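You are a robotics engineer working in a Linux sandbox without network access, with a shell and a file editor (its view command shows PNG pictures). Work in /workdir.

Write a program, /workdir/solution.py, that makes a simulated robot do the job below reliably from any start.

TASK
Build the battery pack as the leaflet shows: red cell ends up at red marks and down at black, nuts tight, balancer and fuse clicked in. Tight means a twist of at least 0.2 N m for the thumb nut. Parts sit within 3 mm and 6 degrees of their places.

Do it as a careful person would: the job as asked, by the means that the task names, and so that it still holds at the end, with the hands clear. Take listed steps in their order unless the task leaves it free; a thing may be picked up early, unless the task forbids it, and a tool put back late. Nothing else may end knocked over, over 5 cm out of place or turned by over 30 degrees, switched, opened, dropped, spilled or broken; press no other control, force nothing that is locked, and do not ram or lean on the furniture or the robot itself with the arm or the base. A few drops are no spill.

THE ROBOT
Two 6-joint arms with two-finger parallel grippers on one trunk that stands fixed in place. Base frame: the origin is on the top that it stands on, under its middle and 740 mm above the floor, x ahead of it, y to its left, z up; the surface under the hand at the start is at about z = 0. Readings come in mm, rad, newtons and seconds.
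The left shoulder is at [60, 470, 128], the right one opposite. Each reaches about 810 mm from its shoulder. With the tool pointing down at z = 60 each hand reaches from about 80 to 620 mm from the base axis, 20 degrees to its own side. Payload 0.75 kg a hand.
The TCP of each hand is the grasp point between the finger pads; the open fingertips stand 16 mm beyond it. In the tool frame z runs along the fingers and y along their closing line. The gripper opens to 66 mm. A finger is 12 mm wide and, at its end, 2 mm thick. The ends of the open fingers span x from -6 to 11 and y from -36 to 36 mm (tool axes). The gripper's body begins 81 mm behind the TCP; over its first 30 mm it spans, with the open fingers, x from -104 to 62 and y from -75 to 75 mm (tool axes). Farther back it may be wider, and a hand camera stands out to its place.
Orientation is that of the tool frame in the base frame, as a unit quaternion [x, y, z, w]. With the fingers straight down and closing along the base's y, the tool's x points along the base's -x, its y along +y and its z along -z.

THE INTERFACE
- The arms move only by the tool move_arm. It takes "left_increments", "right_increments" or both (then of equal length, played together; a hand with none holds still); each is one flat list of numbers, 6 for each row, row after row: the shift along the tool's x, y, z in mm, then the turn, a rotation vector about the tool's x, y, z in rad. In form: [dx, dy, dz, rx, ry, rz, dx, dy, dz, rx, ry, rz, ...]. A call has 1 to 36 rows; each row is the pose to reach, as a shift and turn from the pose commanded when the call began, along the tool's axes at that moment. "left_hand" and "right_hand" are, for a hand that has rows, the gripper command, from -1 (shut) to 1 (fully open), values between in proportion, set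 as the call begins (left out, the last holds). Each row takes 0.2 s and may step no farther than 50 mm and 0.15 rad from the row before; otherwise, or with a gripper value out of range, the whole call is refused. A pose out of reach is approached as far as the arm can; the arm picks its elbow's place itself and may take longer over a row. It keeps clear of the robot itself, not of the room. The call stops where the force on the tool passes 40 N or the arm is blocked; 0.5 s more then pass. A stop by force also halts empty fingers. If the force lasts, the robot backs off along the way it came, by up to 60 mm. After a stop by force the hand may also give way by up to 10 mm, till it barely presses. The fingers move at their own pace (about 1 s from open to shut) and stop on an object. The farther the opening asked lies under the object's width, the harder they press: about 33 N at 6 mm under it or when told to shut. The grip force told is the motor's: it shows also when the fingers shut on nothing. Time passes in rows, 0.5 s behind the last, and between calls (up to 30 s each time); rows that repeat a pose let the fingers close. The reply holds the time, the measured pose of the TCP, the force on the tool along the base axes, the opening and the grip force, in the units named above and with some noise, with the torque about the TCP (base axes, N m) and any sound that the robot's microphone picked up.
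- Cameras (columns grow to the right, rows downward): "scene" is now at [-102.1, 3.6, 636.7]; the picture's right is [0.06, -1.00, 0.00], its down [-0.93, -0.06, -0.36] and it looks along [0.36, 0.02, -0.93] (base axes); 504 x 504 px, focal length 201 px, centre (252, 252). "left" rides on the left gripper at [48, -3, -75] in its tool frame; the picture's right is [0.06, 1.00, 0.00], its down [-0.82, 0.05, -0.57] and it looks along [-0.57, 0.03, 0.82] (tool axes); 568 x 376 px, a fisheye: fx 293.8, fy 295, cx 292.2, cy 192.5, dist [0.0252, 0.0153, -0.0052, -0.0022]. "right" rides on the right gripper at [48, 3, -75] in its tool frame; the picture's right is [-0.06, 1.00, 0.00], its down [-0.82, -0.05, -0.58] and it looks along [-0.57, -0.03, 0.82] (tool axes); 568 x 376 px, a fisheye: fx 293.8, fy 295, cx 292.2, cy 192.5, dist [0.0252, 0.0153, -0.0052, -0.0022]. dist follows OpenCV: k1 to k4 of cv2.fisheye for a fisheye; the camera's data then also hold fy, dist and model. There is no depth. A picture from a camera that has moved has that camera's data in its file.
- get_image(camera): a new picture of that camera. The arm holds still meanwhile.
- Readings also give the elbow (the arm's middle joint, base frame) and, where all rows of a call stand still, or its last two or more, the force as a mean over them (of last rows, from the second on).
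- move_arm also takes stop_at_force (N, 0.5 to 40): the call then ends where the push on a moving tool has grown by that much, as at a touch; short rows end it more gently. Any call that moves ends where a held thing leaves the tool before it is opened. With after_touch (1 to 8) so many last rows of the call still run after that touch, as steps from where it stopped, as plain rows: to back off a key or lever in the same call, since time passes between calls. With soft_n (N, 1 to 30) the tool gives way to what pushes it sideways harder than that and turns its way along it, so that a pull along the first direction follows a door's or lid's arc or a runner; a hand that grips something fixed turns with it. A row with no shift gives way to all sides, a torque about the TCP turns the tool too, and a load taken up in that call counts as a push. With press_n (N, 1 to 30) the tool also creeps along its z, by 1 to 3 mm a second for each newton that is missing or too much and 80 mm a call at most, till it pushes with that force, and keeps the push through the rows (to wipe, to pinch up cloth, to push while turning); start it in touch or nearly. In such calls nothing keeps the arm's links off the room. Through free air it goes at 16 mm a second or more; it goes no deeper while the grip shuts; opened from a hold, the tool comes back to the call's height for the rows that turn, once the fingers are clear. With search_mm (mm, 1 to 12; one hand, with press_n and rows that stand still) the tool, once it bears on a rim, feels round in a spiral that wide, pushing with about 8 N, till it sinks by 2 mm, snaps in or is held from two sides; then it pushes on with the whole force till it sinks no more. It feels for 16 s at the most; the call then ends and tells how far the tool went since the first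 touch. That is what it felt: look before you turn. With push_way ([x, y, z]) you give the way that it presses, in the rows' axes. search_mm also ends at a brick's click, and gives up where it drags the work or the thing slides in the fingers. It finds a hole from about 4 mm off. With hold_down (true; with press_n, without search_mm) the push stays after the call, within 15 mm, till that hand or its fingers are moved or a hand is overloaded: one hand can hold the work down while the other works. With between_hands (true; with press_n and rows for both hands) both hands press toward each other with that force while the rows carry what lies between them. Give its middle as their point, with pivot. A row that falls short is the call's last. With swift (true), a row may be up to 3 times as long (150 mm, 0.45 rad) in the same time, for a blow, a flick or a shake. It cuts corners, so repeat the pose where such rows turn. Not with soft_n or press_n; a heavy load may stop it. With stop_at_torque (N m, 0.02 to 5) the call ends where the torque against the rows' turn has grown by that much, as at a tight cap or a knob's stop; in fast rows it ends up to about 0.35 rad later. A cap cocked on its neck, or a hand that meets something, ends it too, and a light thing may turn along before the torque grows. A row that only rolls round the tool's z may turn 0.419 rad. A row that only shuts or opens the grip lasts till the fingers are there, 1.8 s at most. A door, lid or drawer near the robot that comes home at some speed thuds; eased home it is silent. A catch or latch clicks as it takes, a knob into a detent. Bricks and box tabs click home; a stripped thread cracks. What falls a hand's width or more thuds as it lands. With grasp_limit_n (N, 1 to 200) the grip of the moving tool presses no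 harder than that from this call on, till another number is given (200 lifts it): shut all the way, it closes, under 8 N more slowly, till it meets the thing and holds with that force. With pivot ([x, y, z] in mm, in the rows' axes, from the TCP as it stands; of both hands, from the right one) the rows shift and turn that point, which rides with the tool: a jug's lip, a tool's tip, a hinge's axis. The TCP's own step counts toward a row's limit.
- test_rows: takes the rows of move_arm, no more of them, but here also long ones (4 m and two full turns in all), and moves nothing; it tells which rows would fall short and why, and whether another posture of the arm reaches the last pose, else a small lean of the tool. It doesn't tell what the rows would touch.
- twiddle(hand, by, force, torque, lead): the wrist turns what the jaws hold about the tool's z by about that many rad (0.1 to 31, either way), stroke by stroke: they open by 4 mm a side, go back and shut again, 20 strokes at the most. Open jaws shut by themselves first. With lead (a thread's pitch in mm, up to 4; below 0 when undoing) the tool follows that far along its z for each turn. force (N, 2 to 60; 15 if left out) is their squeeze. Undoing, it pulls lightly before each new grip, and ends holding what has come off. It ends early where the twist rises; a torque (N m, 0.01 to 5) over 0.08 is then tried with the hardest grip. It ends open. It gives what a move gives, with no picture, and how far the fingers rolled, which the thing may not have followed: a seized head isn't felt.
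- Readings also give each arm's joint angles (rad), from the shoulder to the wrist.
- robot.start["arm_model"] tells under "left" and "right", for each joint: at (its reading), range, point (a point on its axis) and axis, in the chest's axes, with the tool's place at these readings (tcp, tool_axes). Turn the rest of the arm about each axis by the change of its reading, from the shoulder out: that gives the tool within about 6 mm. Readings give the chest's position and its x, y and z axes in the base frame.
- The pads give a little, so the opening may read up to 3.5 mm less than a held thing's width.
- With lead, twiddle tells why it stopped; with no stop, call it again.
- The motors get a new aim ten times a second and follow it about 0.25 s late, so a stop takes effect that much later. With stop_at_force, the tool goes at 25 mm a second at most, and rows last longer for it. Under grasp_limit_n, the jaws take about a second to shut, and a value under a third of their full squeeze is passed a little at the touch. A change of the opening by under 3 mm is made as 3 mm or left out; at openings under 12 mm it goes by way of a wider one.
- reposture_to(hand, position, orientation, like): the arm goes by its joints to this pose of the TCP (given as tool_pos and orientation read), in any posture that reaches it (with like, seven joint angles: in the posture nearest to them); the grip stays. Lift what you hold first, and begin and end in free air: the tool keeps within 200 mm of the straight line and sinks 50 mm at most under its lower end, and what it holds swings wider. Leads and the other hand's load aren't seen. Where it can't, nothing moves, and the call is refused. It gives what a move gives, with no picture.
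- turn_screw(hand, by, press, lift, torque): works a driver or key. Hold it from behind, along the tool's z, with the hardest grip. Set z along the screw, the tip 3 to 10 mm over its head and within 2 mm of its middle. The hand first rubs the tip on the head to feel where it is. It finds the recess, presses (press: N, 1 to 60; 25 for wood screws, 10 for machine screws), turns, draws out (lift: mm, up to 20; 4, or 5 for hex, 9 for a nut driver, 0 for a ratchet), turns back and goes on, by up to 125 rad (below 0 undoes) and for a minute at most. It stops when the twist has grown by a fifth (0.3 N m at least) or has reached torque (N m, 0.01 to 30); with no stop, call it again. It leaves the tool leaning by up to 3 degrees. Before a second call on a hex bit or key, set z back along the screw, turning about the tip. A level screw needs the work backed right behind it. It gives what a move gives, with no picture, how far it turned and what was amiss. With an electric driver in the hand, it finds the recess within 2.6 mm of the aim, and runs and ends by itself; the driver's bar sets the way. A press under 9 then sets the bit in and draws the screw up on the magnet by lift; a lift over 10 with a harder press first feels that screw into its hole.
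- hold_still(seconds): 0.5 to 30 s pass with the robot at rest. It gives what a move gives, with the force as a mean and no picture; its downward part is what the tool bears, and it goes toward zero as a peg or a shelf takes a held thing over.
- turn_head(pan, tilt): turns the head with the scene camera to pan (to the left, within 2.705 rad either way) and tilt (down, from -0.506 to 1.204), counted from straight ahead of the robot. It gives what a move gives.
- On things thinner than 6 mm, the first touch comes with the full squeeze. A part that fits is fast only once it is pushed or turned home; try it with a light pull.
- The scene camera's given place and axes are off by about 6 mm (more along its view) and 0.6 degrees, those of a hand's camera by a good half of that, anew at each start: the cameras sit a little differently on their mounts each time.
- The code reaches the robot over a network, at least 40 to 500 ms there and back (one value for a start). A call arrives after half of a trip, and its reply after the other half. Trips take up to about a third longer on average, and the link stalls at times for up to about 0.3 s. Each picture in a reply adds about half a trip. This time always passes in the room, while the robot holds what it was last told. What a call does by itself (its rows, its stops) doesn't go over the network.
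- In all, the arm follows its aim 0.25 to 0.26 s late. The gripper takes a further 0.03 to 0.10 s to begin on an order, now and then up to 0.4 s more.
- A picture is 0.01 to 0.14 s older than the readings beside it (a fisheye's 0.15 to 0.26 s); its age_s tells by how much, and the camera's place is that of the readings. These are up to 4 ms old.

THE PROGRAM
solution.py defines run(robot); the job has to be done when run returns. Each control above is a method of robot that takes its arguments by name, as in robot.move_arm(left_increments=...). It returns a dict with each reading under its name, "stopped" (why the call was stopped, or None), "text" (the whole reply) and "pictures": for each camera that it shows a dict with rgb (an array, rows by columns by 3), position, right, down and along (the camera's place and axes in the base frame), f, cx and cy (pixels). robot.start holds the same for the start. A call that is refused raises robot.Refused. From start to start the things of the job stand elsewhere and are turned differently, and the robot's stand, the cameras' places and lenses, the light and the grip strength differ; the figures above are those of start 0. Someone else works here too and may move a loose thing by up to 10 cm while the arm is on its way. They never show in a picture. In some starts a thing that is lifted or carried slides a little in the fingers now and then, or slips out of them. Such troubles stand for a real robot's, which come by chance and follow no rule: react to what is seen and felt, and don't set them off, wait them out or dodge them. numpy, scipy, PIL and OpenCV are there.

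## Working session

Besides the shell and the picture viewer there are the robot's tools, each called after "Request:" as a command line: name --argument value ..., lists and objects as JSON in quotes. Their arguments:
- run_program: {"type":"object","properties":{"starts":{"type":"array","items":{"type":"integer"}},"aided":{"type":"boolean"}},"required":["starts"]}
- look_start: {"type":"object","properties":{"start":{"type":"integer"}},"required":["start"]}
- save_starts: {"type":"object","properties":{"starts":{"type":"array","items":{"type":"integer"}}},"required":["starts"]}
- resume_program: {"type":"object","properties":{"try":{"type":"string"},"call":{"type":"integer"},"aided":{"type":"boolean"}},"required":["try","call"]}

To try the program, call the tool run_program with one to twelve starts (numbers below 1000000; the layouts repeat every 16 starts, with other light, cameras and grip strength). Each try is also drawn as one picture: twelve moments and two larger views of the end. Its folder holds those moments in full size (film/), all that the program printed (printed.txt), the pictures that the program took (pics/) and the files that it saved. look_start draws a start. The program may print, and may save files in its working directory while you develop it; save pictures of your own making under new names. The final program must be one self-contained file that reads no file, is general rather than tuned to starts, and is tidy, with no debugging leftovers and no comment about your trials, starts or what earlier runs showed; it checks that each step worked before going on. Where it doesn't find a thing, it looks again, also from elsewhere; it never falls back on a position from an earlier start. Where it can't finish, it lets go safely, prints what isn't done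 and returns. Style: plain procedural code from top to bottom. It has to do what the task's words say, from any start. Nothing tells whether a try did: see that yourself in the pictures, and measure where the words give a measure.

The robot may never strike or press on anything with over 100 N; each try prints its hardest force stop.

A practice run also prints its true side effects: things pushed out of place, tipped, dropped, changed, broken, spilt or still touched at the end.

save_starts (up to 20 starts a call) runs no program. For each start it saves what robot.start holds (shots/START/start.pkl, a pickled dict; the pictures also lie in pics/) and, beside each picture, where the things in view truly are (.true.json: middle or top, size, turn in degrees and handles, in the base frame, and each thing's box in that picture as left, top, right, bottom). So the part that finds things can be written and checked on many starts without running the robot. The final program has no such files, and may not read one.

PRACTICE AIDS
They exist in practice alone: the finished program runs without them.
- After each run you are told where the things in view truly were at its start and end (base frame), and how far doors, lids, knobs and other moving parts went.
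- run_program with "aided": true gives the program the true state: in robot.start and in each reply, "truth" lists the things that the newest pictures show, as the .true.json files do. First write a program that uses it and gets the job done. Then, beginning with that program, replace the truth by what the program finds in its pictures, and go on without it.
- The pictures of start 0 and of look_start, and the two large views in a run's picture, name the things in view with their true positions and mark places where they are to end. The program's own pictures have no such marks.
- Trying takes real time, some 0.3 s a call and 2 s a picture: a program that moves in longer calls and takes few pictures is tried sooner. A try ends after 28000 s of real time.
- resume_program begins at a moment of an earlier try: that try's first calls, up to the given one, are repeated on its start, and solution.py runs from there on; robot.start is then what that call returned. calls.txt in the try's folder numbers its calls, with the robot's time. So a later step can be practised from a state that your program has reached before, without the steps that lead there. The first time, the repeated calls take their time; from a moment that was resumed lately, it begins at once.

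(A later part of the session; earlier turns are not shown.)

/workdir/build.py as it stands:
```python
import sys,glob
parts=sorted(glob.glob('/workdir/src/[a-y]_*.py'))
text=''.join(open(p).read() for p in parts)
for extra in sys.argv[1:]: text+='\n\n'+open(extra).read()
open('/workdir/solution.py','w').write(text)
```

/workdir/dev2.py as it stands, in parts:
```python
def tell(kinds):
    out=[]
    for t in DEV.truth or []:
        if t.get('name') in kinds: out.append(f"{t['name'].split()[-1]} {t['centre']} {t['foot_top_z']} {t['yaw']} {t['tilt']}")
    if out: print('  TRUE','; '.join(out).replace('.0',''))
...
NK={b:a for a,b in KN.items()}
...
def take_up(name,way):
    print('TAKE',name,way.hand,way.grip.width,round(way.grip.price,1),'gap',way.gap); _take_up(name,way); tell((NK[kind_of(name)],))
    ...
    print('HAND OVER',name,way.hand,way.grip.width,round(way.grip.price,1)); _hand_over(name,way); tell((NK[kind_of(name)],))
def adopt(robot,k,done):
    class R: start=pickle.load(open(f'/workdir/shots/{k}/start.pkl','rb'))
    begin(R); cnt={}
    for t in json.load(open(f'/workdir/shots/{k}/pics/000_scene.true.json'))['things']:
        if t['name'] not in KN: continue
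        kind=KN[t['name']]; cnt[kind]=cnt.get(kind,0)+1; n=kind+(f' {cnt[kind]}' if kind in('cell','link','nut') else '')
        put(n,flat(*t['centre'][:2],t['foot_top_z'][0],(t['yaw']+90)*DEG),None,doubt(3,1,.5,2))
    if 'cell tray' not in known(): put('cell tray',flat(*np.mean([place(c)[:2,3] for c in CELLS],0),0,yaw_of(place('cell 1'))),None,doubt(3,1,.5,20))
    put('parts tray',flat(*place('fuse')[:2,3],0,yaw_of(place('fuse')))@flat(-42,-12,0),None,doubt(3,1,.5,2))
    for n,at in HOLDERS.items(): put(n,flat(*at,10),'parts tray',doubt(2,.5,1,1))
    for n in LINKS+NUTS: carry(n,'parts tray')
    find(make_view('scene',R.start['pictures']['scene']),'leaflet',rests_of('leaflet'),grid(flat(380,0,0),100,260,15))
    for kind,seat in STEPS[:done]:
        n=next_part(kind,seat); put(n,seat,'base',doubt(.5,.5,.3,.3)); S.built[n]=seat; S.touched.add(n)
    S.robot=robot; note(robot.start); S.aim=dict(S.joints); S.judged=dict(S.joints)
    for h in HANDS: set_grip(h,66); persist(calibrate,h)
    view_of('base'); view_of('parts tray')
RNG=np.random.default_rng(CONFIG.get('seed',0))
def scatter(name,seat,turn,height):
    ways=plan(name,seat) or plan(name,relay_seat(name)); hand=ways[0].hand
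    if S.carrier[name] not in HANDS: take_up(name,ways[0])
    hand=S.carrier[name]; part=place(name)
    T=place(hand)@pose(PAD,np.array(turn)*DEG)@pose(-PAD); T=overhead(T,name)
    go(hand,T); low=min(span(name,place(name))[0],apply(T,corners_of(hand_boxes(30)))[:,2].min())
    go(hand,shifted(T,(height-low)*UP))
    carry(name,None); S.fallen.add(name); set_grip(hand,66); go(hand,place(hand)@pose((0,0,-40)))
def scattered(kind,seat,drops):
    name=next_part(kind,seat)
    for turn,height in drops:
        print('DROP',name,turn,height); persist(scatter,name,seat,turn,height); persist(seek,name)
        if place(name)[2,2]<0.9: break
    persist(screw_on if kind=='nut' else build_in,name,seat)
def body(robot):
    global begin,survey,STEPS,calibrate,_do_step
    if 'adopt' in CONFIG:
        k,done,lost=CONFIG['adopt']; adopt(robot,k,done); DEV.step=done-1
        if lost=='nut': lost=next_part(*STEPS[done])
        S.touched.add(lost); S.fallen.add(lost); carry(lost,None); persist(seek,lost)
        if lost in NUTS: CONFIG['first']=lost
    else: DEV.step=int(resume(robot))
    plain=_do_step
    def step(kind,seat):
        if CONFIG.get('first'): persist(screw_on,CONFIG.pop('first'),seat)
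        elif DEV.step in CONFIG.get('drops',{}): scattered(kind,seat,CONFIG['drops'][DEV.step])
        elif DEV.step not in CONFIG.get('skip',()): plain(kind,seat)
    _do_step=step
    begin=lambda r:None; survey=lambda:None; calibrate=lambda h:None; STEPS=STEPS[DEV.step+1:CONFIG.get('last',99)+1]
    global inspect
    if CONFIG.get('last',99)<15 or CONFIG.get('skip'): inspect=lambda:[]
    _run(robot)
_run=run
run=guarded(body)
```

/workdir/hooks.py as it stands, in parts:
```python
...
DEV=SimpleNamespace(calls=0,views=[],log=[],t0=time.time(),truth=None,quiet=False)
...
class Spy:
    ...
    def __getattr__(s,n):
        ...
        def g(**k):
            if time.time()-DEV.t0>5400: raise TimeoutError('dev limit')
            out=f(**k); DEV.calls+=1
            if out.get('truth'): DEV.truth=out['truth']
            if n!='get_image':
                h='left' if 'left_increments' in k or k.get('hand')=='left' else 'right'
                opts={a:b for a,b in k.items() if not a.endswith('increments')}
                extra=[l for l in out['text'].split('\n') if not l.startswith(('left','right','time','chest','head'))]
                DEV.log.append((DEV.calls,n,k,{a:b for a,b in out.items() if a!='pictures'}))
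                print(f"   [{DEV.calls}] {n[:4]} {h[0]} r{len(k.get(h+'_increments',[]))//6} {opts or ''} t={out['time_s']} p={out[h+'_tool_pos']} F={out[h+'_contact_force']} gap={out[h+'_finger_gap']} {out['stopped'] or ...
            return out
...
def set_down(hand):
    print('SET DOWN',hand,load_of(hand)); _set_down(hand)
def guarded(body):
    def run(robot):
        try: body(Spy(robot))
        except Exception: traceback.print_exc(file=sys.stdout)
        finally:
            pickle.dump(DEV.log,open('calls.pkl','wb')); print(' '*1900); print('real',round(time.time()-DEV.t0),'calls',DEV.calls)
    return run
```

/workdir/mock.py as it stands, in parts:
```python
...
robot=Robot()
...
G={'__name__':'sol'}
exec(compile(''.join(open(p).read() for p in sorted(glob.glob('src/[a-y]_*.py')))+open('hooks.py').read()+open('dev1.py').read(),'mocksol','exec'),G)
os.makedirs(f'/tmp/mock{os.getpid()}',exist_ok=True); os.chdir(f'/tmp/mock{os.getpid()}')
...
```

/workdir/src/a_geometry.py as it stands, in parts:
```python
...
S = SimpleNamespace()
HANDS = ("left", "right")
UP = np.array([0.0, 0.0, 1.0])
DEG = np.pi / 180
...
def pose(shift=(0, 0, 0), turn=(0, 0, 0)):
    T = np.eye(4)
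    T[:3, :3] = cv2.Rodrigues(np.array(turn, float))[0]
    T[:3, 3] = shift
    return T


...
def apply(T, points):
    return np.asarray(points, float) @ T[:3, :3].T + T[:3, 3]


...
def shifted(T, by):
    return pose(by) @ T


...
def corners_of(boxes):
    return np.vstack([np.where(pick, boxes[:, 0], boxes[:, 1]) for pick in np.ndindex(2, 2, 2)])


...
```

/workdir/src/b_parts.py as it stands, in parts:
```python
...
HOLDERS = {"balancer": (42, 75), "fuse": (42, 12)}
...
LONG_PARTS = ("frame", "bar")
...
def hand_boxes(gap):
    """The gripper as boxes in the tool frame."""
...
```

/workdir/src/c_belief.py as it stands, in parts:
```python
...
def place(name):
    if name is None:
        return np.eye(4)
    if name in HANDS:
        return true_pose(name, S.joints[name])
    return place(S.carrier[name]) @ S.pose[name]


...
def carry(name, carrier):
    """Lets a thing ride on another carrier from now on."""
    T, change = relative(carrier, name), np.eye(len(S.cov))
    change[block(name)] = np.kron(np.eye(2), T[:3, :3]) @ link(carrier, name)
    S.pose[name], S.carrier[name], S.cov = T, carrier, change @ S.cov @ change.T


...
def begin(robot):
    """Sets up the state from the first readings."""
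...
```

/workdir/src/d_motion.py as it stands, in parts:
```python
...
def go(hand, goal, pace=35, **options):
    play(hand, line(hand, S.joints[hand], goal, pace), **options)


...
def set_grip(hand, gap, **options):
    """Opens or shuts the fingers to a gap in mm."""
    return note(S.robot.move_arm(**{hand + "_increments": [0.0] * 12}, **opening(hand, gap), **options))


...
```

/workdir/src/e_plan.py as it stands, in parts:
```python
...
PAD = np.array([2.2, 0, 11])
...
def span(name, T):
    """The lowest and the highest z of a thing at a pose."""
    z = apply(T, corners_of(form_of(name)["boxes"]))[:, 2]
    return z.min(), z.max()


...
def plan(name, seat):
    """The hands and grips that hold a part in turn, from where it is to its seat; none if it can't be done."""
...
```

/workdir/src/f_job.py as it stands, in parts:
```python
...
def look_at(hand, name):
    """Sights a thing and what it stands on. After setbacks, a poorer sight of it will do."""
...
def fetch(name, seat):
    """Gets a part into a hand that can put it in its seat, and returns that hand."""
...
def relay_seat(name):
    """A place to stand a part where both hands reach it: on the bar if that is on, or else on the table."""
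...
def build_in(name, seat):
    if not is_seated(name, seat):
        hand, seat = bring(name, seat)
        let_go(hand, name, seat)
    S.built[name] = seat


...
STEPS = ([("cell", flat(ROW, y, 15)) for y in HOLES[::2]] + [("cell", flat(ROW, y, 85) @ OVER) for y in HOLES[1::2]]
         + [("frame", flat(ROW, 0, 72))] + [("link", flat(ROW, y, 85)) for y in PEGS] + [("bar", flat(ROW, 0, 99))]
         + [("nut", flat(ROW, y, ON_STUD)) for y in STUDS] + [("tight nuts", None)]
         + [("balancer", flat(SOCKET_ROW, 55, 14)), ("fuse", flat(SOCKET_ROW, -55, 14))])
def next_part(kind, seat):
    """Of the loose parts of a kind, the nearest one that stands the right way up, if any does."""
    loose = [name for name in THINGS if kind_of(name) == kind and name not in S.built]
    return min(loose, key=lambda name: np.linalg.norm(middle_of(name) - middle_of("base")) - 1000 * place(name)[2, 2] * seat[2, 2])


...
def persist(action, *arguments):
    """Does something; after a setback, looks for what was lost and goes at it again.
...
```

```bash
cd /workdir; cat /tmp/t54.txt; cut -c1-150 runs/036_start75/printed.txt | grep -v '^ *$' | tail -n +12 | grep -v offsets | head -120
```

```text
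52 bar 64 s2, parts tray 90 s2, base 260 s1, cell tray 84 s0, frame 115 s0, leaflet 198 s4, l 77 s0, l 72 s1, l 70 s0, n 45 s0, n 44 s0
53 bar 65 s0, parts tray 85 s2, base 242 s0, cell tray 58 s0, frame 111 s0, leaflet 149 s5, l 64 s0, l 59 s0, l 68 s0, n 44 s0, n 26 s0
54 bar 60 s0, parts tray 86 s2, base 215 s0, cell tray 59 s0, frame 112 s0, leaflet 164 s5, l 68 s1, l 65 s1, l 58 s0, n 40 s0, n 31 s0
55 bar 73 s0, parts tray 112 s1, base 331 s0, cell tray 102 s1, frame 144 s0, leaflet 199 s4, l 69 s0, l 63 s0, l 62 s0, n 43 s0, n 16 s0
56 bar 59 s0, parts tray 78 s1, base 190 s0, cell tray 64 s0, frame 107 s0, leaflet 148 s10, l 60 s0, l 65 s0, l 59 s0, n 44 s0, n 15 s0
57 bar 45 s1, parts tray 76 s1, base 249 s0, cell tray 68 s0, frame 116 s0, leaflet 164 s4, l 65 s1, l 61 s1, l 62 s1, n 36 s0, n 0 s-1
58 bar 63 s1, parts tray 84 s0, base 228 s0, cell tray 63 s0, frame 112 s0, leaflet 165 s10, l 68 s0, l 65 s0, l 63 s0, n 43 s0, n 15 s0
59 bar 56 s0, parts tray 79 s0, base 246 s0, cell tray 80 s0, frame 105 s0, leaflet 163 s6, l 60 s1, l 57 s0, l 58 s0, n 37 s0, n 38 s1
60 bar 66 s1, parts tray 81 s2, base 264 s1, cell tray 72 s0, frame 118 s0, leaflet 171 s5, l 54 s0, l 40 s0, l 41 s0, n 43 s0, n 38 s0
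61 bar 78 s0, parts tray 113 s1, base 309 s0, cell tray 101 s0, frame 142 s0, leaflet 227 s7, l 65 s0, l 64 s1, l 59 s0, n 42 s0, n 12 s0
62 bar 60 s0, parts tray 76 s0, base 234 s0, cell tray 72 s0, frame 103 s0, leaflet 155 s2, l 62 s0, l 58 s0, l 51 s0, n 44 s0, n 23 s0
   <12> parts tray: 0.83  step [ 3.8  0.7 -0.6  0.2 -0.2  0.5] (0.6s)
   [13] move r r36 {'right_hand': 1.0} t=648.4 p=[-83.7, -183.4, 216.8] F=[4.7, -5.9, -3.4] gap=66.1  
   <14> bar: 0.51  step [ 4.2  1.1  1.8  0.3 -1.7 -0.1] (0.1s)
   <14> FIND bar 50 [  24.7 -171.6    5. ] z-1.0 (4.4s)
   <14> bar: 1.00  step [-9.   3.3  4.6 -0.1  0.6 -0.9] (0.2s)
   <14> FIND bar 268 [  -2.7 -192.2   16.1] z0.0 (4.9s)
   [15] move r r9 {'right_hand': 1.0} t=669.5 p=[-42.2, -191.3, 150.7] F=[-3.8, 7.4, 2.0] gap=66.1  
   <16> bar: 0.57  step [  7.7   8.1 -19.4  -0.4   5.7  -1.3] (0.1s)
   <16> FIND bar 93 [  46.2 -160.1    4.9] z1.0 (2.4s)
   <16> bar: 0.57  step [  6.4 -10.2  18.9  -0.3  -5.9   0.4] (0.1s)
   <16> FIND bar 96 [  41.7 -143.5    4.8] z-1.0 (1.1s)
   <16> bar: 0.99  step [-6.8 -3.4 -3.1 -0.5 -0.2  0.6] (0.1s)
   <16> FIND bar 319 [   1.5 -189.8   16.1] z-0.0 (2.3s)
SOUGHT bar [   1.5 -189.8   16.1] axis [ 1.   0.3 -0. ] on None
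  TRUE bar [4, -184, 16] [0, 32] -74 90
--- 10 bar
TAKE bar right 10 5.0 gap 26
   [17] move l r22  t=682.6 p=[233.3, 388.6, 196.8] F=[4.5, -3.1, 3.6] gap=66.1  
   [18] move r r26 {'right_hand': -0.21212121212121215} t=688.5 p=[-8.3, -147.6, 187.4] F=[0.5, -7.7, -3.6] gap=25.9  
   <19> bar: 1.00  step [-7.3 -3.5  0.6  0.2 -0.2  0.1] (0.4s)
   [20] move r r7  t=691.1 p=[-8.8, -146.2, 109.0] F=[1.2, 2.9, 2.8] gap=25.9  
   <21> bar: 1.00  step [ 4.6 -1.4  0.4  0.1  0.4  0. ] (0.5s)
   [22] move r r5  t=693.3 p=[-6.5, -148.0, 64.2] F=[-0.8, 0.6, 3.5] gap=25.9  
   <23> bar: 1.00  step [ 1.9  0.3  0.1  0.   0.3 -0.4] (0.5s)
   [24] move r r2  t=694.9 p=[-7.5, -147.3, 59.6] F=[0.7, -8.2, -1.1] gap=25.9  
   [25] move r r4  t=696.3 p=[-8.1, -145.9, 42.6] F=[1.4, 2.1, 4.1] gap=25.9  
   [26] move r r2 {'right_hand': -1.0} t=697.5 p=[-8.0, -145.7, 42.2] F=[0.4, 2.1, 6.8] gap=9.4  
   [27] move r r5  t=699.1 p=[-7.9, -147.0, 67.2] F=[0.5, -1.1, -7.0] gap=9.4  
   [28] move r r4  t=700.5 p=[-6.5, -149.6, 172.0] F=[-0.2, -0.3, -6.2] gap=9.4  
   <29> bar: 1.00  step [ 2.5  1.2 -0.1  0.1 -0.   0.8] (0.5s)
  TRUE bar [4, -187, 146] [130, 162] -75 91
HAND OVER bar left 32.2 0.0
   [30] move r r36  t=710.1 p=[188.9, -8.3, 244.9] F=[-4.8, -7.7, -5.2] gap=9.4  
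   [31] move r r1  t=710.9 p=[191.5, -8.0, 246.4] F=[-1.3, -3.9, -5.0] gap=9.4  
   <32> bar: 0.96  step [ 1.2  2.2 -0.   0.1 -0.  -0.2] (0.6s)
   [33] move l r22 {'left_hand': 0.8181818181818181} t=716.7 p=[237.7, 66.4, 262.5] F=[-4.4, 7.3, -4.2] gap=59.8  
   <34> bar: 0.88  step [-2.2  3.8  2.2 -1.2 -1.  -2. ] (0.8s)
   [35] move l r5  t=719.2 p=[234.1, 37.7, 250.5] F=[-3.7, 8.1, -3.2] gap=59.8  
   <36> bar: 0.85  step [-0.1  0.2 -0.3  0.1  0.3 -0. ] (0.6s)
   [37] move l r6  t=721.8 p=[234.2, 88.5, 301.6] F=[-0.2, -1.3, -5.9] gap=59.8  
   [38] move l r21  t=726.7 p=[236.5, 386.9, 201.8] F=[2.5, -3.8, 3.4] gap=59.8  
Setback: the bar is the other way up
HAND OVER bar left 32.2 1.0
   [39] move r r36  t=736.4 p=[232.4, -13.8, 252.9] F=[-2.1, -5.8, -4.1] gap=9.4  
   [40] move r r2  t=737.3 p=[233.4, -12.8, 246.6] F=[-4.4, -7.7, -4.7] gap=9.4  
   <41> bar: 0.90  step [-0.7 -2.2 -0.   0.  -0.   1.2] (0.7s)
   [42] move l r24 {'left_hand': 0.8181818181818181} t=743.7 p=[198.3, 64.6, 272.6] F=[-3.5, 6.6, -3.6] gap=59.8  
   <43> bar: 0.89  step [ 1.3 -2.8 -0.5  0.   0.2 -0.9] (0.8s)
   [44] move l r5  t=746.2 p=[201.7, 36.5, 254.2] F=[0.1, -0.5, 4.7] gap=59.8  
   <45> bar: 0.82  step [-0.7  0.5  0.5 -0.2  0.  -0.1] (0.7s)
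   [46] move l r4  t=748.4 p=[200.3, 16.9, 231.4] F=[-3.0, 8.3, -1.8] gap=59.8  
   <47> bar: 0.78  step [ 0.5 -0.4  0.2 -0.1 -0.  -0. ] (0.7s)
   [48] move l r2  t=750.2 p=[200.5, 15.2, 232.6] F=[-2.3, 7.5, -3.6] gap=59.8  
   [49] move l r2 {'left_hand': -1.0} t=751.6 p=[201.1, 15.7, 232.3] F=[-0.7, 6.7, -0.3] gap=31.5  
   [50] move r r2 {'right_hand': 0.5151515151515151} t=753.8 p=[234.7, -11.9, 248.0] F=[0.2, 1.8, 1.7] gap=50.0  
   [51] move r r6  t=755.6 p=[227.9, -63.2, 301.7] F=[2.5, 6.7, 2.3] gap=50.0  
   [52] move r r24  t=761.2 p=[232.2, -376.1, 205.1] F=[4.0, 3.6, 3.3] gap=50.0  
  TRUE bar [199, 9, 231] [209, 252] 171 45
   [53] move l r26  t=767.3 p=[253.8, 10.2, 157.9] F=[-5.7, 12.1, -0.2] gap=31.5  
   <54> base: 0.92  step [-2.2 -2.  -0.6  0.2 -0.8  0.4] (1.3s)
   <54> frame: 0.92  step [ 0.   0.4  0.2 -0.2  0.  -0. ] (0.3s)
   <54> bar: 0.95  step [ 0.1  1.8  0.  -0.5 -0.1  0.5] (0.8s)
   [55] move l r5  t=771.3 p=[200.8, -7.2, 153.9] F=[4.6, -14.3, 0.7] gap=31.5  
   <56> base: 1.00  step [-0.1  0.4 -0.2 -0.   0.1  0.1] (0.4s)
   <56> frame: out of sight
   <56> bar: 0.91  step [-0.   0.4  0.1 -0.  -0.1 -0. ] (0.7s)
   [57] move l r3  t=773.9 p=[205.3, -4.4, 137.3] F=[-0.3, -1.9, 3.3] gap=31.5  
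   <58> base: 1.00  step [ 0.2  0.6 -0.6  0.1  0.1  0.1] (0.2s)
   <58> frame: out of sight
   <58> bar: 0.93  step [0. 0. 0. 0. 0. 0.] (0.2s)
   [59] move l r2  t=775.5 p=[204.0, -3.8, 132.9] F=[5.7, -13.9, 0.1] gap=31.5  
   [60] move l r2  t=776.5 p=[203.5, -3.3, 132.9] F=[2.5, -6.6, -0.1] gap=31.5  
   [61] move l r2  t=777.5 p=[202.3, -5.0, 133.7] F=[0.0, 1.0, 0.3] gap=31.5  
   [62] move l r2  t=778.5 p=[204.0, -4.9, 134.4] F=[0.4, -0.3, -0.3] gap=31.5  
   [63] move l r2  t=779.5 p=[202.5, -4.7, 134.5] F=[2.5, -8.9, 0.7] gap=31.5  
   [64] move l r2  t=780.5 p=[203.4, -4.1, 134.4] F=[4.4, -9.8, 0.4] gap=31.5  
   [65] move l r4  t=781.9 p=[203.5, -4.9, 129.0] F=[0.5, 0.9, 2.1] gap=31.5  
   [66] move l r4  t=783.3 p=[203.5, -4.7, 127.2] F=[-0.9, 1.8, 9.3] gap=31.5  
   <67> base: 1.00  step [-0.4 -0.5  0.3 -0.1  0.1 -0. ] (0.2s)
   <67> frame: out of sight
   <67> bar: 0.93  step [-0.   0.1  0.   0.7  0.  -0.1] (0.7s)
   [68] move l r3  t=785.6 p=[203.2, -3.5, 135.0] F=[-0.8, -0.7, -1.2] gap=31.5  
   [69] move l r8  t=787.9 p=[248.0, 7.5, 159.6] F=[-4.9, 11.9, -0.3] gap=31.5  
   <70> base: 0.81  step [-0.  -0.  -0.1  0.  -0.  -0. ] (0.5s)
   <70> frame: 0.94  step [ 0.1  0.1  0.1 -0.1 -0.   0. ] (0.2s)
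   <70> bar: 0.90  step [ 0.1 -0.1 -0.1  0.1 -0.2  0. ] (0.7s)
   [71] move l r5  t=790.9 p=[202.9, -5.5, 154.1] F=[4.6, -14.4, 1.1] gap=31.5  
   <72> base: 1.00  step [ 0.   0.2 -0.3  0.   0.  -0.1] (0.4s)
   <72> frame: out of sight
   <72> bar: 0.92  step [-0.   0.1  0.1  0.  -0.1 -0. ] (0.7s)
   [73] move l r3  t=793.5 p=[202.7, -3.9, 135.9] F=[-0.5, -2.0, 3.4] gap=31.5  
   <74> base: 0.92  step [ 0.2 -0.2 -0.2 -0.   0.   0.1] (0.2s)
   <74> frame: out of sight
   <74> bar: 0.93  step [-0.   0.1  0.  -0.  -0.   0. ] (0.3s)
   [75] move l r2  t=795.3 p=[203.0, -4.2, 131.7] F=[-0.2, -3.8, 1.8] gap=31.5  
   [76] move l r4  t=796.7 p=[203.1, -4.1, 127.3] F=[-1.2, 0.0, 1.0] gap=31.5  
   [77] move l r4  t=798.1 p=[203.5, -4.5, 119.8] F=[-0.7, -0.7, 3.0] gap=31.5  
   [78] move l r4  t=799.5 p=[203.4, -4.3, 114.2] F=[1.0, -2.4, 10.2] gap=31.5  
   <79> base: 0.95  step [ 0.1  0.2  0.2 -0.  -0.1 -0. ] (0.2s)
   <79> frame: out of sight
   <79> bar: 0.91  step [-0.   0.2  0.   0.2  0.2 -0. ] (0.7s)
   [80] move l r2 {'left_hand': 0.25757575757575757} t=801.8 p=[204.2, -5.1, 113.3] F=[-0.2, -0.7, 3.9] gap=41.6  
   [81] move l r5  t=803.5 p=[205.4, -4.8, 159.2] F=[0.0, 0.3, -4.6] gap=41.6  
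   <82> base: 0.98  step [-0.3  0.5  0.7  0.   0.  -0.1] (0.4s)
   <82> frame: out of sight
   <82> bar: 0.97  step [-0.1  0.3 -0.9  0.5  0.  -0.2] (0.2s)
== mark 10 call 82 t=803.5 real=335
The pack is built.
   [83] move l r22  t=809.4 p=[232.2, 388.4, 196.5] F=[3.8, -4.6, 2.7] gap=41.6  
real 340 calls 83
```

```bash
cd /workdir; grep -a '^real' runs/031_*/printed.txt | cut -c6-; for d in runs/031_*; do echo $d $(stat -c %y $d/views/0000s.pkl | cut -c12-19) $(stat -c %y $d/printed.txt | cut -c12-19); done; nproc
```

```text
031_start52/printed.txt:real 3078 calls 697
031_start53/printed.txt:real 2555 calls 648
031_start54/printed.txt:real 3495 calls 740
031_start55/printed.txt:real 2827 calls 685
031_start56/printed.txt:real 3372 calls 791
031_start57/printed.txt:real 2714 calls 630
031_start58/printed.txt:real 3246 calls 713
031_start59/printed.txt:real 5400 calls 787
031_start60/printed.txt:real 2994 calls 636
031_start61/printed.txt:real 2908 calls 635
031_start62/printed.txt:real 2911 calls 649
031_start63/printed.txt:real 2927 calls 691
runs/031_start52 21:37:12
runs/031_start53 21:28:29
runs/031_start54 21:44:32
runs/031_start55 21:32:26
runs/031_start56 21:41:31
runs/031_start57 21:31:04
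runs/031_start58 21:40:32
runs/031_start59 22:16:25
runs/031_start60 21:35:48
runs/031_start61 21:34:50
runs/031_start62 21:33:48
runs/031_start63 21:34:06
2stat: cannot statx 'runs/031_start52/views/0000s.pkl': No such file or directory
stat: cannot statx 'runs/031_start53/views/0000s.pkl': No such file or directory
stat: cannot statx 'runs/031_start54/views/0000s.pkl': No such file or directory
stat: cannot statx 'runs/031_start55/views/0000s.pkl': No such file or directory
stat: cannot statx 'runs/031_start56/views/0000s.pkl': No such file or directory
stat: cannot statx 'runs/031_start57/views/0000s.pkl': No such file or directory
stat: cannot statx 'runs/031_start58/views/0000s.pkl': No such file or directory
stat: cannot statx 'runs/031_start59/views/0000s.pkl': No such file or directory
stat: cannot statx 'runs/031_start60/views/0000s.pkl': No such file or directory
stat: cannot statx 'runs/031_start61/views/0000s.pkl': No such file or directory
stat: cannot statx 'runs/031_start62/views/0000s.pkl': No such file or directory
stat: cannot statx 'runs/031_start63/views/0000s.pkl': No such file or directory
```

```bash
cd /workdir; export OMP_NUM_THREADS=1; cat /tmp/t54.txt | tail -1; python3 - <<'EOF'
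s=open('dev2.py').read()
s=s[:s.index('def adopt(')]
s+='''
def scatter(name,seat,turn,height):
    if S.carrier[name] not in HANDS:
        ways=plan(name,seat) or plan(name,relay_seat(name)); take_up(name,ways[0])
    hand=S.carrier[name]
    T=place(hand)@pose(PAD,np.array(turn)*DEG)@pose(-PAD)
    low=min(span(name,T@S.pose[name])[0],apply(T,corners_of(hand_boxes(66)))[:,2].min())
    go(hand,T); go(hand,shifted(T,(height-low)*UP))
    carry(name,None); S.fallen.add(name); set_grip(hand,66); go(hand,place(hand)@pose((0,0,-40)))
def finish(name,seat):
    if name in HOLDERS: return build_in(name,seat)
    relay=None if plan(name,seat) else relay_seat(name)
    hand=fetch(name,seat if relay is None else relay); set_down(hand); look_at(hand,name)
def body(robot):
    begin(robot); rng=np.random.default_rng(int(abs(sum(robot.start['left_tool_pos'])*1000+sum(robot.start['right_tool_pos'])*7)))
    for h in HANDS: persist(calibrate,h)
    persist(survey)
    kinds=rng.choice(['link','nut','balancer','fuse','frame','bar'],4,replace=False,p=CONFIG['p'])
    for kind in kinds:
        if time.time()-DEV.t0>CONFIG['until']: break
        seat=[s for k,s in STEPS if k==kind][rng.integers(2) if kind in('link','nut') else 0]; name=next_part(kind,seat); first=DEV.calls
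        try:
            for i in range(2):
                turn=(rng.choice([-1,1])*rng.uniform(45,70),rng.uniform(-15,15),0) if name in LONG_PARTS else (rng.uniform(-25,25),rng.uniform(-25,25),0) if name in HOLDERS else (rng.uniform(-50,50),rng.uniform(30,60),0)
                height=rng.uniform(45,70)
                print('DROP',name,np.array(turn),round(height)); persist(scatter,name,seat,turn,height); persist(seek,name)
                if place(name)[2,2]<0.9: break
            persist(finish,name,seat); print('RESULT ok',name,DEV.calls-first); tell((NK[kind],))
        except Setback as e:
            print('RESULT FAILED',name,e); tell((NK[kind],)); persist(clear_hands)
    persist(clear_hands)
run=guarded(body)
'''
open('dev3.py','w').write(s)
h=open('hooks.py').read()
open('hooks.py','w').write(h.replace('time.time()-DEV.t0>5400','time.time()-DEV.t0>globals().get("CONFIG",{}).get("limit",5400)'))
EOF
cat > cfg.py <<'EOF'
CONFIG=dict(p=[.22,.2,.19,.19,.12,.08],until=1200,limit=1750)
EOF
python3 build.py hooks.py cfg.py dev3.py; sed -i "s/open('hooks.py').read()+open('dev1.py').read()/''.join(open(p).read() for p in os.environ.get('DEV','hooks.py dev1.py').split())/" mock.py; DEV="hooks.py cfg.py dev3.py" timeout 100 python3 mock.py 3 0 2>&1 | grep -v '^   ' | cut -c1-200 | head -20
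```

```text
63 bar 80 s1, parts tray 105 s1, base 350 s0, cell tray 110 s0, frame 144 s0, leaflet 196 s4, l 64 s0, l 64 s0, l 61 s0, n 39 s0, n 34 s0
```

```bash
cd /workdir; export OMP_NUM_THREADS=1; DEV="hooks.py cfg.py dev3.py" timeout 45 python3 -u mock.py 3 1 > /tmp/m.txt 2>&1; grep -v '^   ' /tmp/m.txt | cut -c1-200 | head -20; tail -3 /tmp/m.txt | cut -c1-200
```

```text
DROP balancer [-1.5 14.7  0. ] 63
TAKE balancer left 14 3.0 gap 30
SOUGHT balancer [ 246.5 -162.8   29. ] axis [-0.2 -0.1  1. ] on parts tray
DROP balancer [-12.3 -22.1   0. ] 62
TAKE balancer left 14 3.0 gap 30
Setback: the balancer isn't where it was
SOUGHT balancer [ 246.8 -163.4   29. ] axis [-0.2 -0.1  1. ] on parts tray
TAKE balancer left 14 3.0 gap 30
   [30] move r r21  t=74.8 p=[236.5, -393.4, 199.4] F=[0, 0, 0] gap=66.0  
   [31] move l r24 {'left_hand': -0.09090909090909094} t=80.4 p=[240.4, -157.7, 98.9] F=[0, 0, 0] gap=30.0  
   <32> left offsets [ 0.4 -0.8  0.  -0.4 -0.9 -0.7]
```

Request:
run_program --starts '[100,101,102,103,104,105,106,107,108,109,110,111]' --aided true

```text
start 100: the program ran to its end; ended at 493 s after 130 calls; force stops 0; side effects: none; picture: runs/037_start100/film.png
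truly, at the start (base frame, mm): pack base middle [174.0, 16.0, 58.0], turned -98.0 degrees; round cell middle [210.0, 306.0, 40.0], turned -83.0 degrees; round cell middle [148.0, 351.0, 40.0], turned -33.0 degrees; round cell middle [160.0, 248.0, 40.0], turned 17.0 degrees; round cell middle [216.0, 254.0, 40.0], turned 67.0 degrees; round cell middle [154.0, 300.0, 40.0], turned 117.0 degrees; round cell middle [204.0, 358.0, 40.0], turned 167.0 degrees; cell frame middle [51.0, 210.0, 12.0], turned -98.0 degrees; clamp bar middle [-4.0, -233.0, 5.0], turned -101.0 degrees; cell link middle [123.0, -214.0, 15.0], turned -72.0 degrees; cell link middle [149.0, -282.0, 15.0], turned -68.0 degrees; cell link middle [174.0, -349.0, 15.0], turned -64.0 degrees; thumb nut middle [249.0, -292.0, 15.0], turned -69.0 degrees; thumb nut middle [232.0, -346.0, 15.0], turned -69.0 degrees; balancer module middle [197.0, -183.0, 30.0], turned -69.0 degrees; fuse middle [219.0, -242.0, 26.0], turned -69.0 degrees
truly, at the end (base frame, mm): 

    ~~~~^^^^^^^^^^^^^^^^^^^^^^^^^^^^^^^^^^^^^^^^
  File "solution.py", line 854, in send
    stopped = note(S.robot.move_arm(**{hand + "_increments": np.round(rows, 5).ravel().tolist()}, **options))
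                   ~~~~~~~~~~~~~~~~^^^^^^^^^^^^^^^^^^^^^^^^^^^^^^^^^^^^^^^^^^^^^^^^^^^^^^^^^^^^^^^^^^^^^^^^^
  File "solution.py", line 1982, in g
    if time.time()-DEV.t0>globals().get("CONFIG",{}).get("limit",5400): raise TimeoutError('dev limit')
                                                                        ^^^^^^^^^^^^^^^^^^^^^^^^^^^^^^^
TimeoutError: dev limit
                                                                                                                                                                                                                                                                                                                                                                                                                                                                                                                                                                                                                                                                                                                                                                                                                                                                                                                                                                                                                                                                                                                                                                                                                                                                                                                                                                                                                                                                                                                                                                                                                                                                                                                                                                                                                                                                                                                                                                            
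real 1750 calls 130

start 101: the program ran to its end; ended at 440 s after 69 calls; force stops 0; side effects: none; picture: runs/037_start101/film.png
truly, at the start (base frame, mm): pack base middle [202.0, 16.0, 58.0], turned -83.0 degrees; round cell middle [189.0, 283.0, 40.0], turned -98.0 degrees; round cell middle [141.0, 342.0, 40.0], turned -48.0 degrees; round cell middle [127.0, 239.0, 40.0], turned 2.0 degrees; round cell middle [182.0, 231.0, 40.0], turned 52.0 degrees; round cell middle [134.0, 291.0, 40.0], turned 102.0 degrees; round cell middle [197.0, 334.0, 40.0], turned 152.0 degrees; cell frame middle [39.0, 184.0, 12.0], turned -75.0 degrees; clamp bar middle [23.0, -212.0, 5.0], turned -117.0 degrees; cell link middle [214.0, -193.0, 15.0], turned -88.0 degrees; cell link middle [221.0, -264.0, 15.0], turned -84.0 degrees; cell link middle [227.0, -336.0, 15.0], turned -80.0 degrees; thumb nut middle [315.0, -300.0, 15.0], turned -85.0 degrees; thumb nut middle [284.0, -349.0, 15.0], turned -85.0 degrees; balancer module middle [293.0, -182.0, 30.0], turned -85.0 degrees; fuse middle [299.0, -245.0, 26.0], turned -85.0 degrees
truly, at the end (base frame, mm): pack base middle [202.0, 16.0, 58.0], turned -83.0 degrees; round cell middle [189.0, 283.0, 40.0], turned -98.0 degrees; round cell middle [141.0, 342.0, 40.0], turned -48.0 degrees; round cell middle [127.0, 239.0, 40.0], turned 2.0 degrees; round cell middle [182.0, 231.0, 40.0], turned 52.0 degrees; round cell middle [134.0, 291.0, 40.0], turned 102.0 degrees; round cell middle [197.0, 334.0, 40.0], turned 152.0 degrees; cell frame middle [39.0, 184.0, 12.0], turned -75.0 degrees; clamp bar middle [23.0, -212.0, 5.0], turned -117.0 degrees; cell link middle [215.0, -192.0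, 15.0], turned -88.0 degrees; cell link middle [221.0, -264.0, 15.0], turned -84.0 degrees; cell link middle [228.0, -336.0, 15.0], turned -80.0 degrees; thumb nut middle [315.0, -301.0, 15.0], turned -85.0 degrees; thumb nut middle [284.0, -349.0, 15.0], turned -85.0 degrees; balancer module middle [275.0, -211.0, 20.0], turned -43.0 degrees; fuse middle [300.0, -246.0, 26.0], turned -82.0 degrees
)
    ~~~~^^^^^^^^^^^^^^^^^^^^^^^^^^^^^^^^^^^^^^^^
  File "solution.py", line 854, in send
    stopped = note(S.robot.move_arm(**{hand + "_increments": np.round(rows, 5).ravel().tolist()}, **options))
                   ~~~~~~~~~~~~~~~~^^^^^^^^^^^^^^^^^^^^^^^^^^^^^^^^^^^^^^^^^^^^^^^^^^^^^^^^^^^^^^^^^^^^^^^^^
  File "solution.py", line 1982, in g
    if time.time()-DEV.t0>globals().get("CONFIG",{}).get("limit",5400): raise TimeoutError('dev limit')
                                                                        ^^^^^^^^^^^^^^^^^^^^^^^^^^^^^^^
TimeoutError: dev limit
                                                                                                                                                                                                                                                                                                                                                                                                                                                                                                                                                                                                                                                                                                                                                                                                                                                                                                                                                                                                                                                                                                                                                                                                                                                                                                                                                                                                                                                                         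                                                                                                                                                                                                                                                                                                                                                                                                                                                                                                   
real 1757 calls 69

start 102: the program ran to its end; ended at 642 s after 181 calls; force stops 0; side effects: bp nut0 on the floor; picture: runs/037_start102/film.png
truly, at the start (base frame, mm): pack base middle [203.0, 95.0, 58.0], turned -93.0 degrees; round cell middle [250.0, 348.0, 40.0], turned -102.0 degrees; round cell middle [207.0, 411.0, 40.0], turned -52.0 degrees; round cell middle [184.0, 309.0, 40.0], turned -2.0 degrees; round cell middle [239.0, 297.0, 40.0], turned 48.0 degrees; round cell middle [195.0, 360.0, 40.0], turned 98.0 degrees; round cell middle [261.0, 399.0, 40.0], turned 148.0 degrees; cell frame middle [-13.0, 224.0, 12.0], turned -96.0 degrees; clamp bar middle [64.0, -237.0, 5.0], turned -85.0 degrees; cell link middle [151.0, -152.0, 15.0], turned -84.0 degrees; cell link middle [162.0, -223.0, 15.0], turned -80.0 degrees; cell link middle [173.0, -294.0, 15.0], turned -76.0 degrees; thumb nut middle [258.0, -254.0, 15.0], turned -81.0 degrees; thumb nut middle [230.0, -304.0, 15.0], turned -81.0 degrees; balancer module middle [229.0, -137.0, 30.0], turned -81.0 degrees; fuse middle [239.0, -199.0, 26.0], turned -81.0 degrees
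truly, at the end (base frame, mm): pack base middle [203.0, 95.0, 58.0], turned -93.0 degrees; round cell middle [250.0, 348.0, 40.0], turned -102.0 degrees; round cell middle [207.0, 411.0, 40.0], turned -52.0 degrees; round cell middle [184.0, 309.0, 40.0], turned -2.0 degrees; round cell middle [239.0, 297.0, 40.0], turned 48.0 degrees; round cell middle [195.0, 360.0, 40.0], turned 98.0 degrees; round cell middle [261.0, 399.0, 40.0], turned 148.0 degrees; cell frame middle [19.0, 211.0, 12.0], turned -51.0 degrees; clamp bar middle [64.0, -237.0, 5.0], turned -85.0 degrees; cell link middle [116.0, -65.0, 7.0], turned 5.0 degrees; cell link middle [162.0, -223.0, 15.0], turned -80.0 degrees; cell link middle [173.0, -294.0, 15.0], turned -76.0 degrees; thumb nut middle [230.0, -303.0, 15.0], turned -81.0 degrees; balancer module middle [229.0, -137.0, 30.0], turned -81.0 degrees; fuse middle [239.0, -199.0, 26.0], turned -81.0 degrees; cell carrier middle [223.0, 354.0, 12.0], turned -102.0 degrees

    ~~~~^^^^^^^^^^^^^^^^^^^^^^^^^^^^^^^^^^^^^^^^
  File "solution.py", line 854, in send
    stopped = note(S.robot.move_arm(**{hand + "_increments": np.round(rows, 5).ravel().tolist()}, **options))
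                   ~~~~~~~~~~~~~~~~^^^^^^^^^^^^^^^^^^^^^^^^^^^^^^^^^^^^^^^^^^^^^^^^^^^^^^^^^^^^^^^^^^^^^^^^^
  File "solution.py", line 1982, in g
    if time.time()-DEV.t0>globals().get("CONFIG",{}).get("limit",5400): raise TimeoutError('dev limit')
                                                                        ^^^^^^^^^^^^^^^^^^^^^^^^^^^^^^^
TimeoutError: dev limit
                                                                                                                                                                                                                                                                                                                                                                                                                                                                                                                                                                                                                                                                                                                                                                                                                                                                                                                                                                                                                                                                                                                                                                                                                                                                                                                                                                                                                                                                                                                                                                                                                                                                                                                                                                                                                                                                                                                                                                            
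real 1792 calls 181

start 103: the program ran to its end; ended at 380 s after 82 calls; force stops 0; side effects: none; picture: runs/037_start103/film.png
truly, at the start (base frame, mm): pack base middle [209.0, 47.0, 58.0], turned -76.0 degrees; round cell middle [259.0, 353.0, 40.0], turned -56.0 degrees; round cell middle [183.0, 364.0, 40.0], turned -6.0 degrees; round cell middle [242.0, 278.0, 40.0], turned 44.0 degrees; round cell middle [288.0, 310.0, 40.0], turned 94.0 degrees; round cell middle [213.0, 321.0, 40.0], turned 144.0 degrees; round cell middle [230.0, 396.0, 40.0], turned -166.0 degrees; cell frame middle [19.0, 198.0, 12.0], turned -83.0 degrees; clamp bar middle [23.0, -211.0, 5.0], turned -80.0 degrees; cell link middle [165.0, -171.0, 15.0], turned -101.0 degrees; cell link middle [155.0, -242.0, 15.0], turned -97.0 degrees; cell link middle [146.0, -314.0, 15.0], turned -93.0 degrees; thumb nut middle [238.0, -299.0, 15.0], turned -98.0 degrees; thumb nut middle [198.0, -339.0, 15.0], turned -98.0 degrees; balancer module middle [245.0, -179.0, 30.0], turned -98.0 degrees; fuse middle [236.0, -241.0, 26.0], turned -98.0 degrees
truly, at the end (base frame, mm): pack base middle [209.0, 47.0, 58.0], turned -76.0 degrees; round cell middle [259.0, 353.0, 40.0], turned -56.0 degrees; round cell middle [183.0, 364.0, 40.0], turned -6.0 degrees; round cell middle [242.0, 278.0, 40.0], turned 44.0 degrees; round cell middle [288.0, 310.0, 40.0], turned 94.0 degrees; round cell middle [213.0, 321.0, 40.0], turned 144.0 degrees; round cell middle [230.0, 396.0, 40.0], turned -166.0 degrees; cell frame middle [19.0, 198.0, 12.0], turned -83.0 degrees; clamp bar middle [23.0, -211.0, 5.0], turned -80.0 degrees; cell link middle [164.0, -172.0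, 15.0], turned -101.0 degrees; cell link middle [155.0, -243.0, 15.0], turned -97.0 degrees; cell link middle [145.0, -314.0, 15.0], turned -93.0 degrees; thumb nut middle [238.0, -300.0, 15.0], turned -98.0 degrees; thumb nut middle [197.0, -340.0, 15.0], turned -98.0 degrees; balancer module middle [382.0, -209.0, 7.0], turned -103.0 degrees; fuse middle [235.0, -242.0, 26.0], turned -98.0 degrees
 gap=65.9  
   <81> right offsets [-0.6 -0.3 -0.1 -0.7 -0.2  1.5]
   <81> parts tray: out of sight
   <81> balancer: 0.64  step [ 0.6 -3.5  0.6 -7.4  0.2  0.1] (0.6s)
   <81> FIND balancer 43 [ 388.8 -212.9    6.7] z-0.0 (13.5s)
SOUGHT balancer [ 388.8 -212.9    6.7] axis [-1.   0.2 -0. ] on None
  TRUE module [382, -209, 7] [0, 14] -103 90
Setback: no grip gets the balancer to its place
RESULT FAILED balancer no grip gets the balancer to its place
  TRUE module [382, -209, 7] [0, 14] -103 90
   [82] move r r14  t=379.7 p=[225.6, -373.9, 203.7] F=[4.8, 4.1, 3.5] gap=65.9  
                                                                                                                                                                                                                                                                                                                                                                                                                                                                                                                                                                                                                                                                                                                                                                                                                                                                                                                                                                                                                                                                                                                                                                                                                                                                                                                                                                                                                                                                        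                                                                                                                                                                                                                                                                                                                                                                                                                                                                                                    
real 1409 calls 82

start 104: the program ran to its end; ended at 525 s after 130 calls; force stops 0; side effects: none; picture: runs/037_start104/film.png
truly, at the start (base frame, mm): pack base middle [222.0, -15.0, 58.0], turned -87.0 degrees; round cell middle [198.0, 251.0, 40.0], turned -105.0 degrees; round cell middle [157.0, 315.0, 40.0], turned -55.0 degrees; round cell middle [130.0, 215.0, 40.0], turned -5.0 degrees; round cell middle [184.0, 201.0, 40.0], turned 45.0 degrees; round cell middle [143.0, 265.0, 40.0], turned 95.0 degrees; round cell middle [211.0, 301.0, 40.0], turned 145.0 degrees; cell frame middle [9.0, 228.0, 12.0], turned -69.0 degrees; clamp bar middle [-15.0, -217.0, 5.0], turned -101.0 degrees; cell link middle [199.0, -237.0, 15.0], turned -89.0 degrees; cell link middle [204.0, -308.0, 15.0], turned -85.0 degrees; cell link middle [208.0, -380.0, 15.0], turned -81.0 degrees; thumb nut middle [296.0, -348.0, 15.0], turned -86.0 degrees; thumb nut middle [264.0, -395.0, 15.0], turned -86.0 degrees; balancer module middle [279.0, -228.0, 30.0], turned -86.0 degrees; fuse middle [283.0, -291.0, 26.0], turned -86.0 degrees
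truly, at the end (base frame, mm): pack base middle [222.0, -15.0, 58.0], turned -87.0 degrees; round cell middle [198.0, 251.0, 40.0], turned -105.0 degrees; round cell middle [157.0, 315.0, 40.0], turned -55.0 degrees; round cell middle [130.0, 215.0, 40.0], turned -5.0 degrees; round cell middle [184.0, 201.0, 40.0], turned 45.0 degrees; round cell middle [143.0, 265.0, 40.0], turned 95.0 degrees; round cell middle [211.0, 301.0, 40.0], turned 145.0 degrees; cell frame middle [9.0, 228.0, 12.0], turned -69.0 degrees; clamp bar middle [-15.0, -217.0, 5.0], turned -101.0 degrees; cell link middle [199.0, -237.0, 15.0], turned -89.0 degrees; cell link middle [204.0, -308.0, 15.0], turned -85.0 degrees; cell link middle [209.0, -380.0, 15.0], turned -81.0 degrees; thumb nut middle [265.0, -395.0, 15.0], turned -86.0 degrees; balancer module middle [209.0, -160.0, 14.0], turned 107.0 degrees; fuse middle [391.0, -384.0, 6.0], turned 139.0 degrees; pack parts board middle [244.0, -306.0, 11.0], turned -86.0 degrees

    ~~~~^^^^^^^^^^^^^^^^^^^^^^^^^^^^^^^^^^^^^^^^
  File "solution.py", line 854, in send
    stopped = note(S.robot.move_arm(**{hand + "_increments": np.round(rows, 5).ravel().tolist()}, **options))
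                   ~~~~~~~~~~~~~~~~^^^^^^^^^^^^^^^^^^^^^^^^^^^^^^^^^^^^^^^^^^^^^^^^^^^^^^^^^^^^^^^^^^^^^^^^^
  File "solution.py", line 1982, in g
    if time.time()-DEV.t0>globals().get("CONFIG",{}).get("limit",5400): raise TimeoutError('dev limit')
                                                                        ^^^^^^^^^^^^^^^^^^^^^^^^^^^^^^^
TimeoutError: dev limit
                                                                                                                                                                                                                                                                                                                                                                                                                                                                                                                                                                                                                                                                                                                                                                                                                                                                                                                                                                                                                                                                                                                                                                                                                                                                                                                                                                                                                                                                                                                                                                                                                                                                                                                                                                                                                                                                                                                                                                            
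real 1796 calls 130

start 105: the program ran to its end; ended at 545 s after 158 calls; force stops 0; side effects: none; picture: runs/037_start105/film.png
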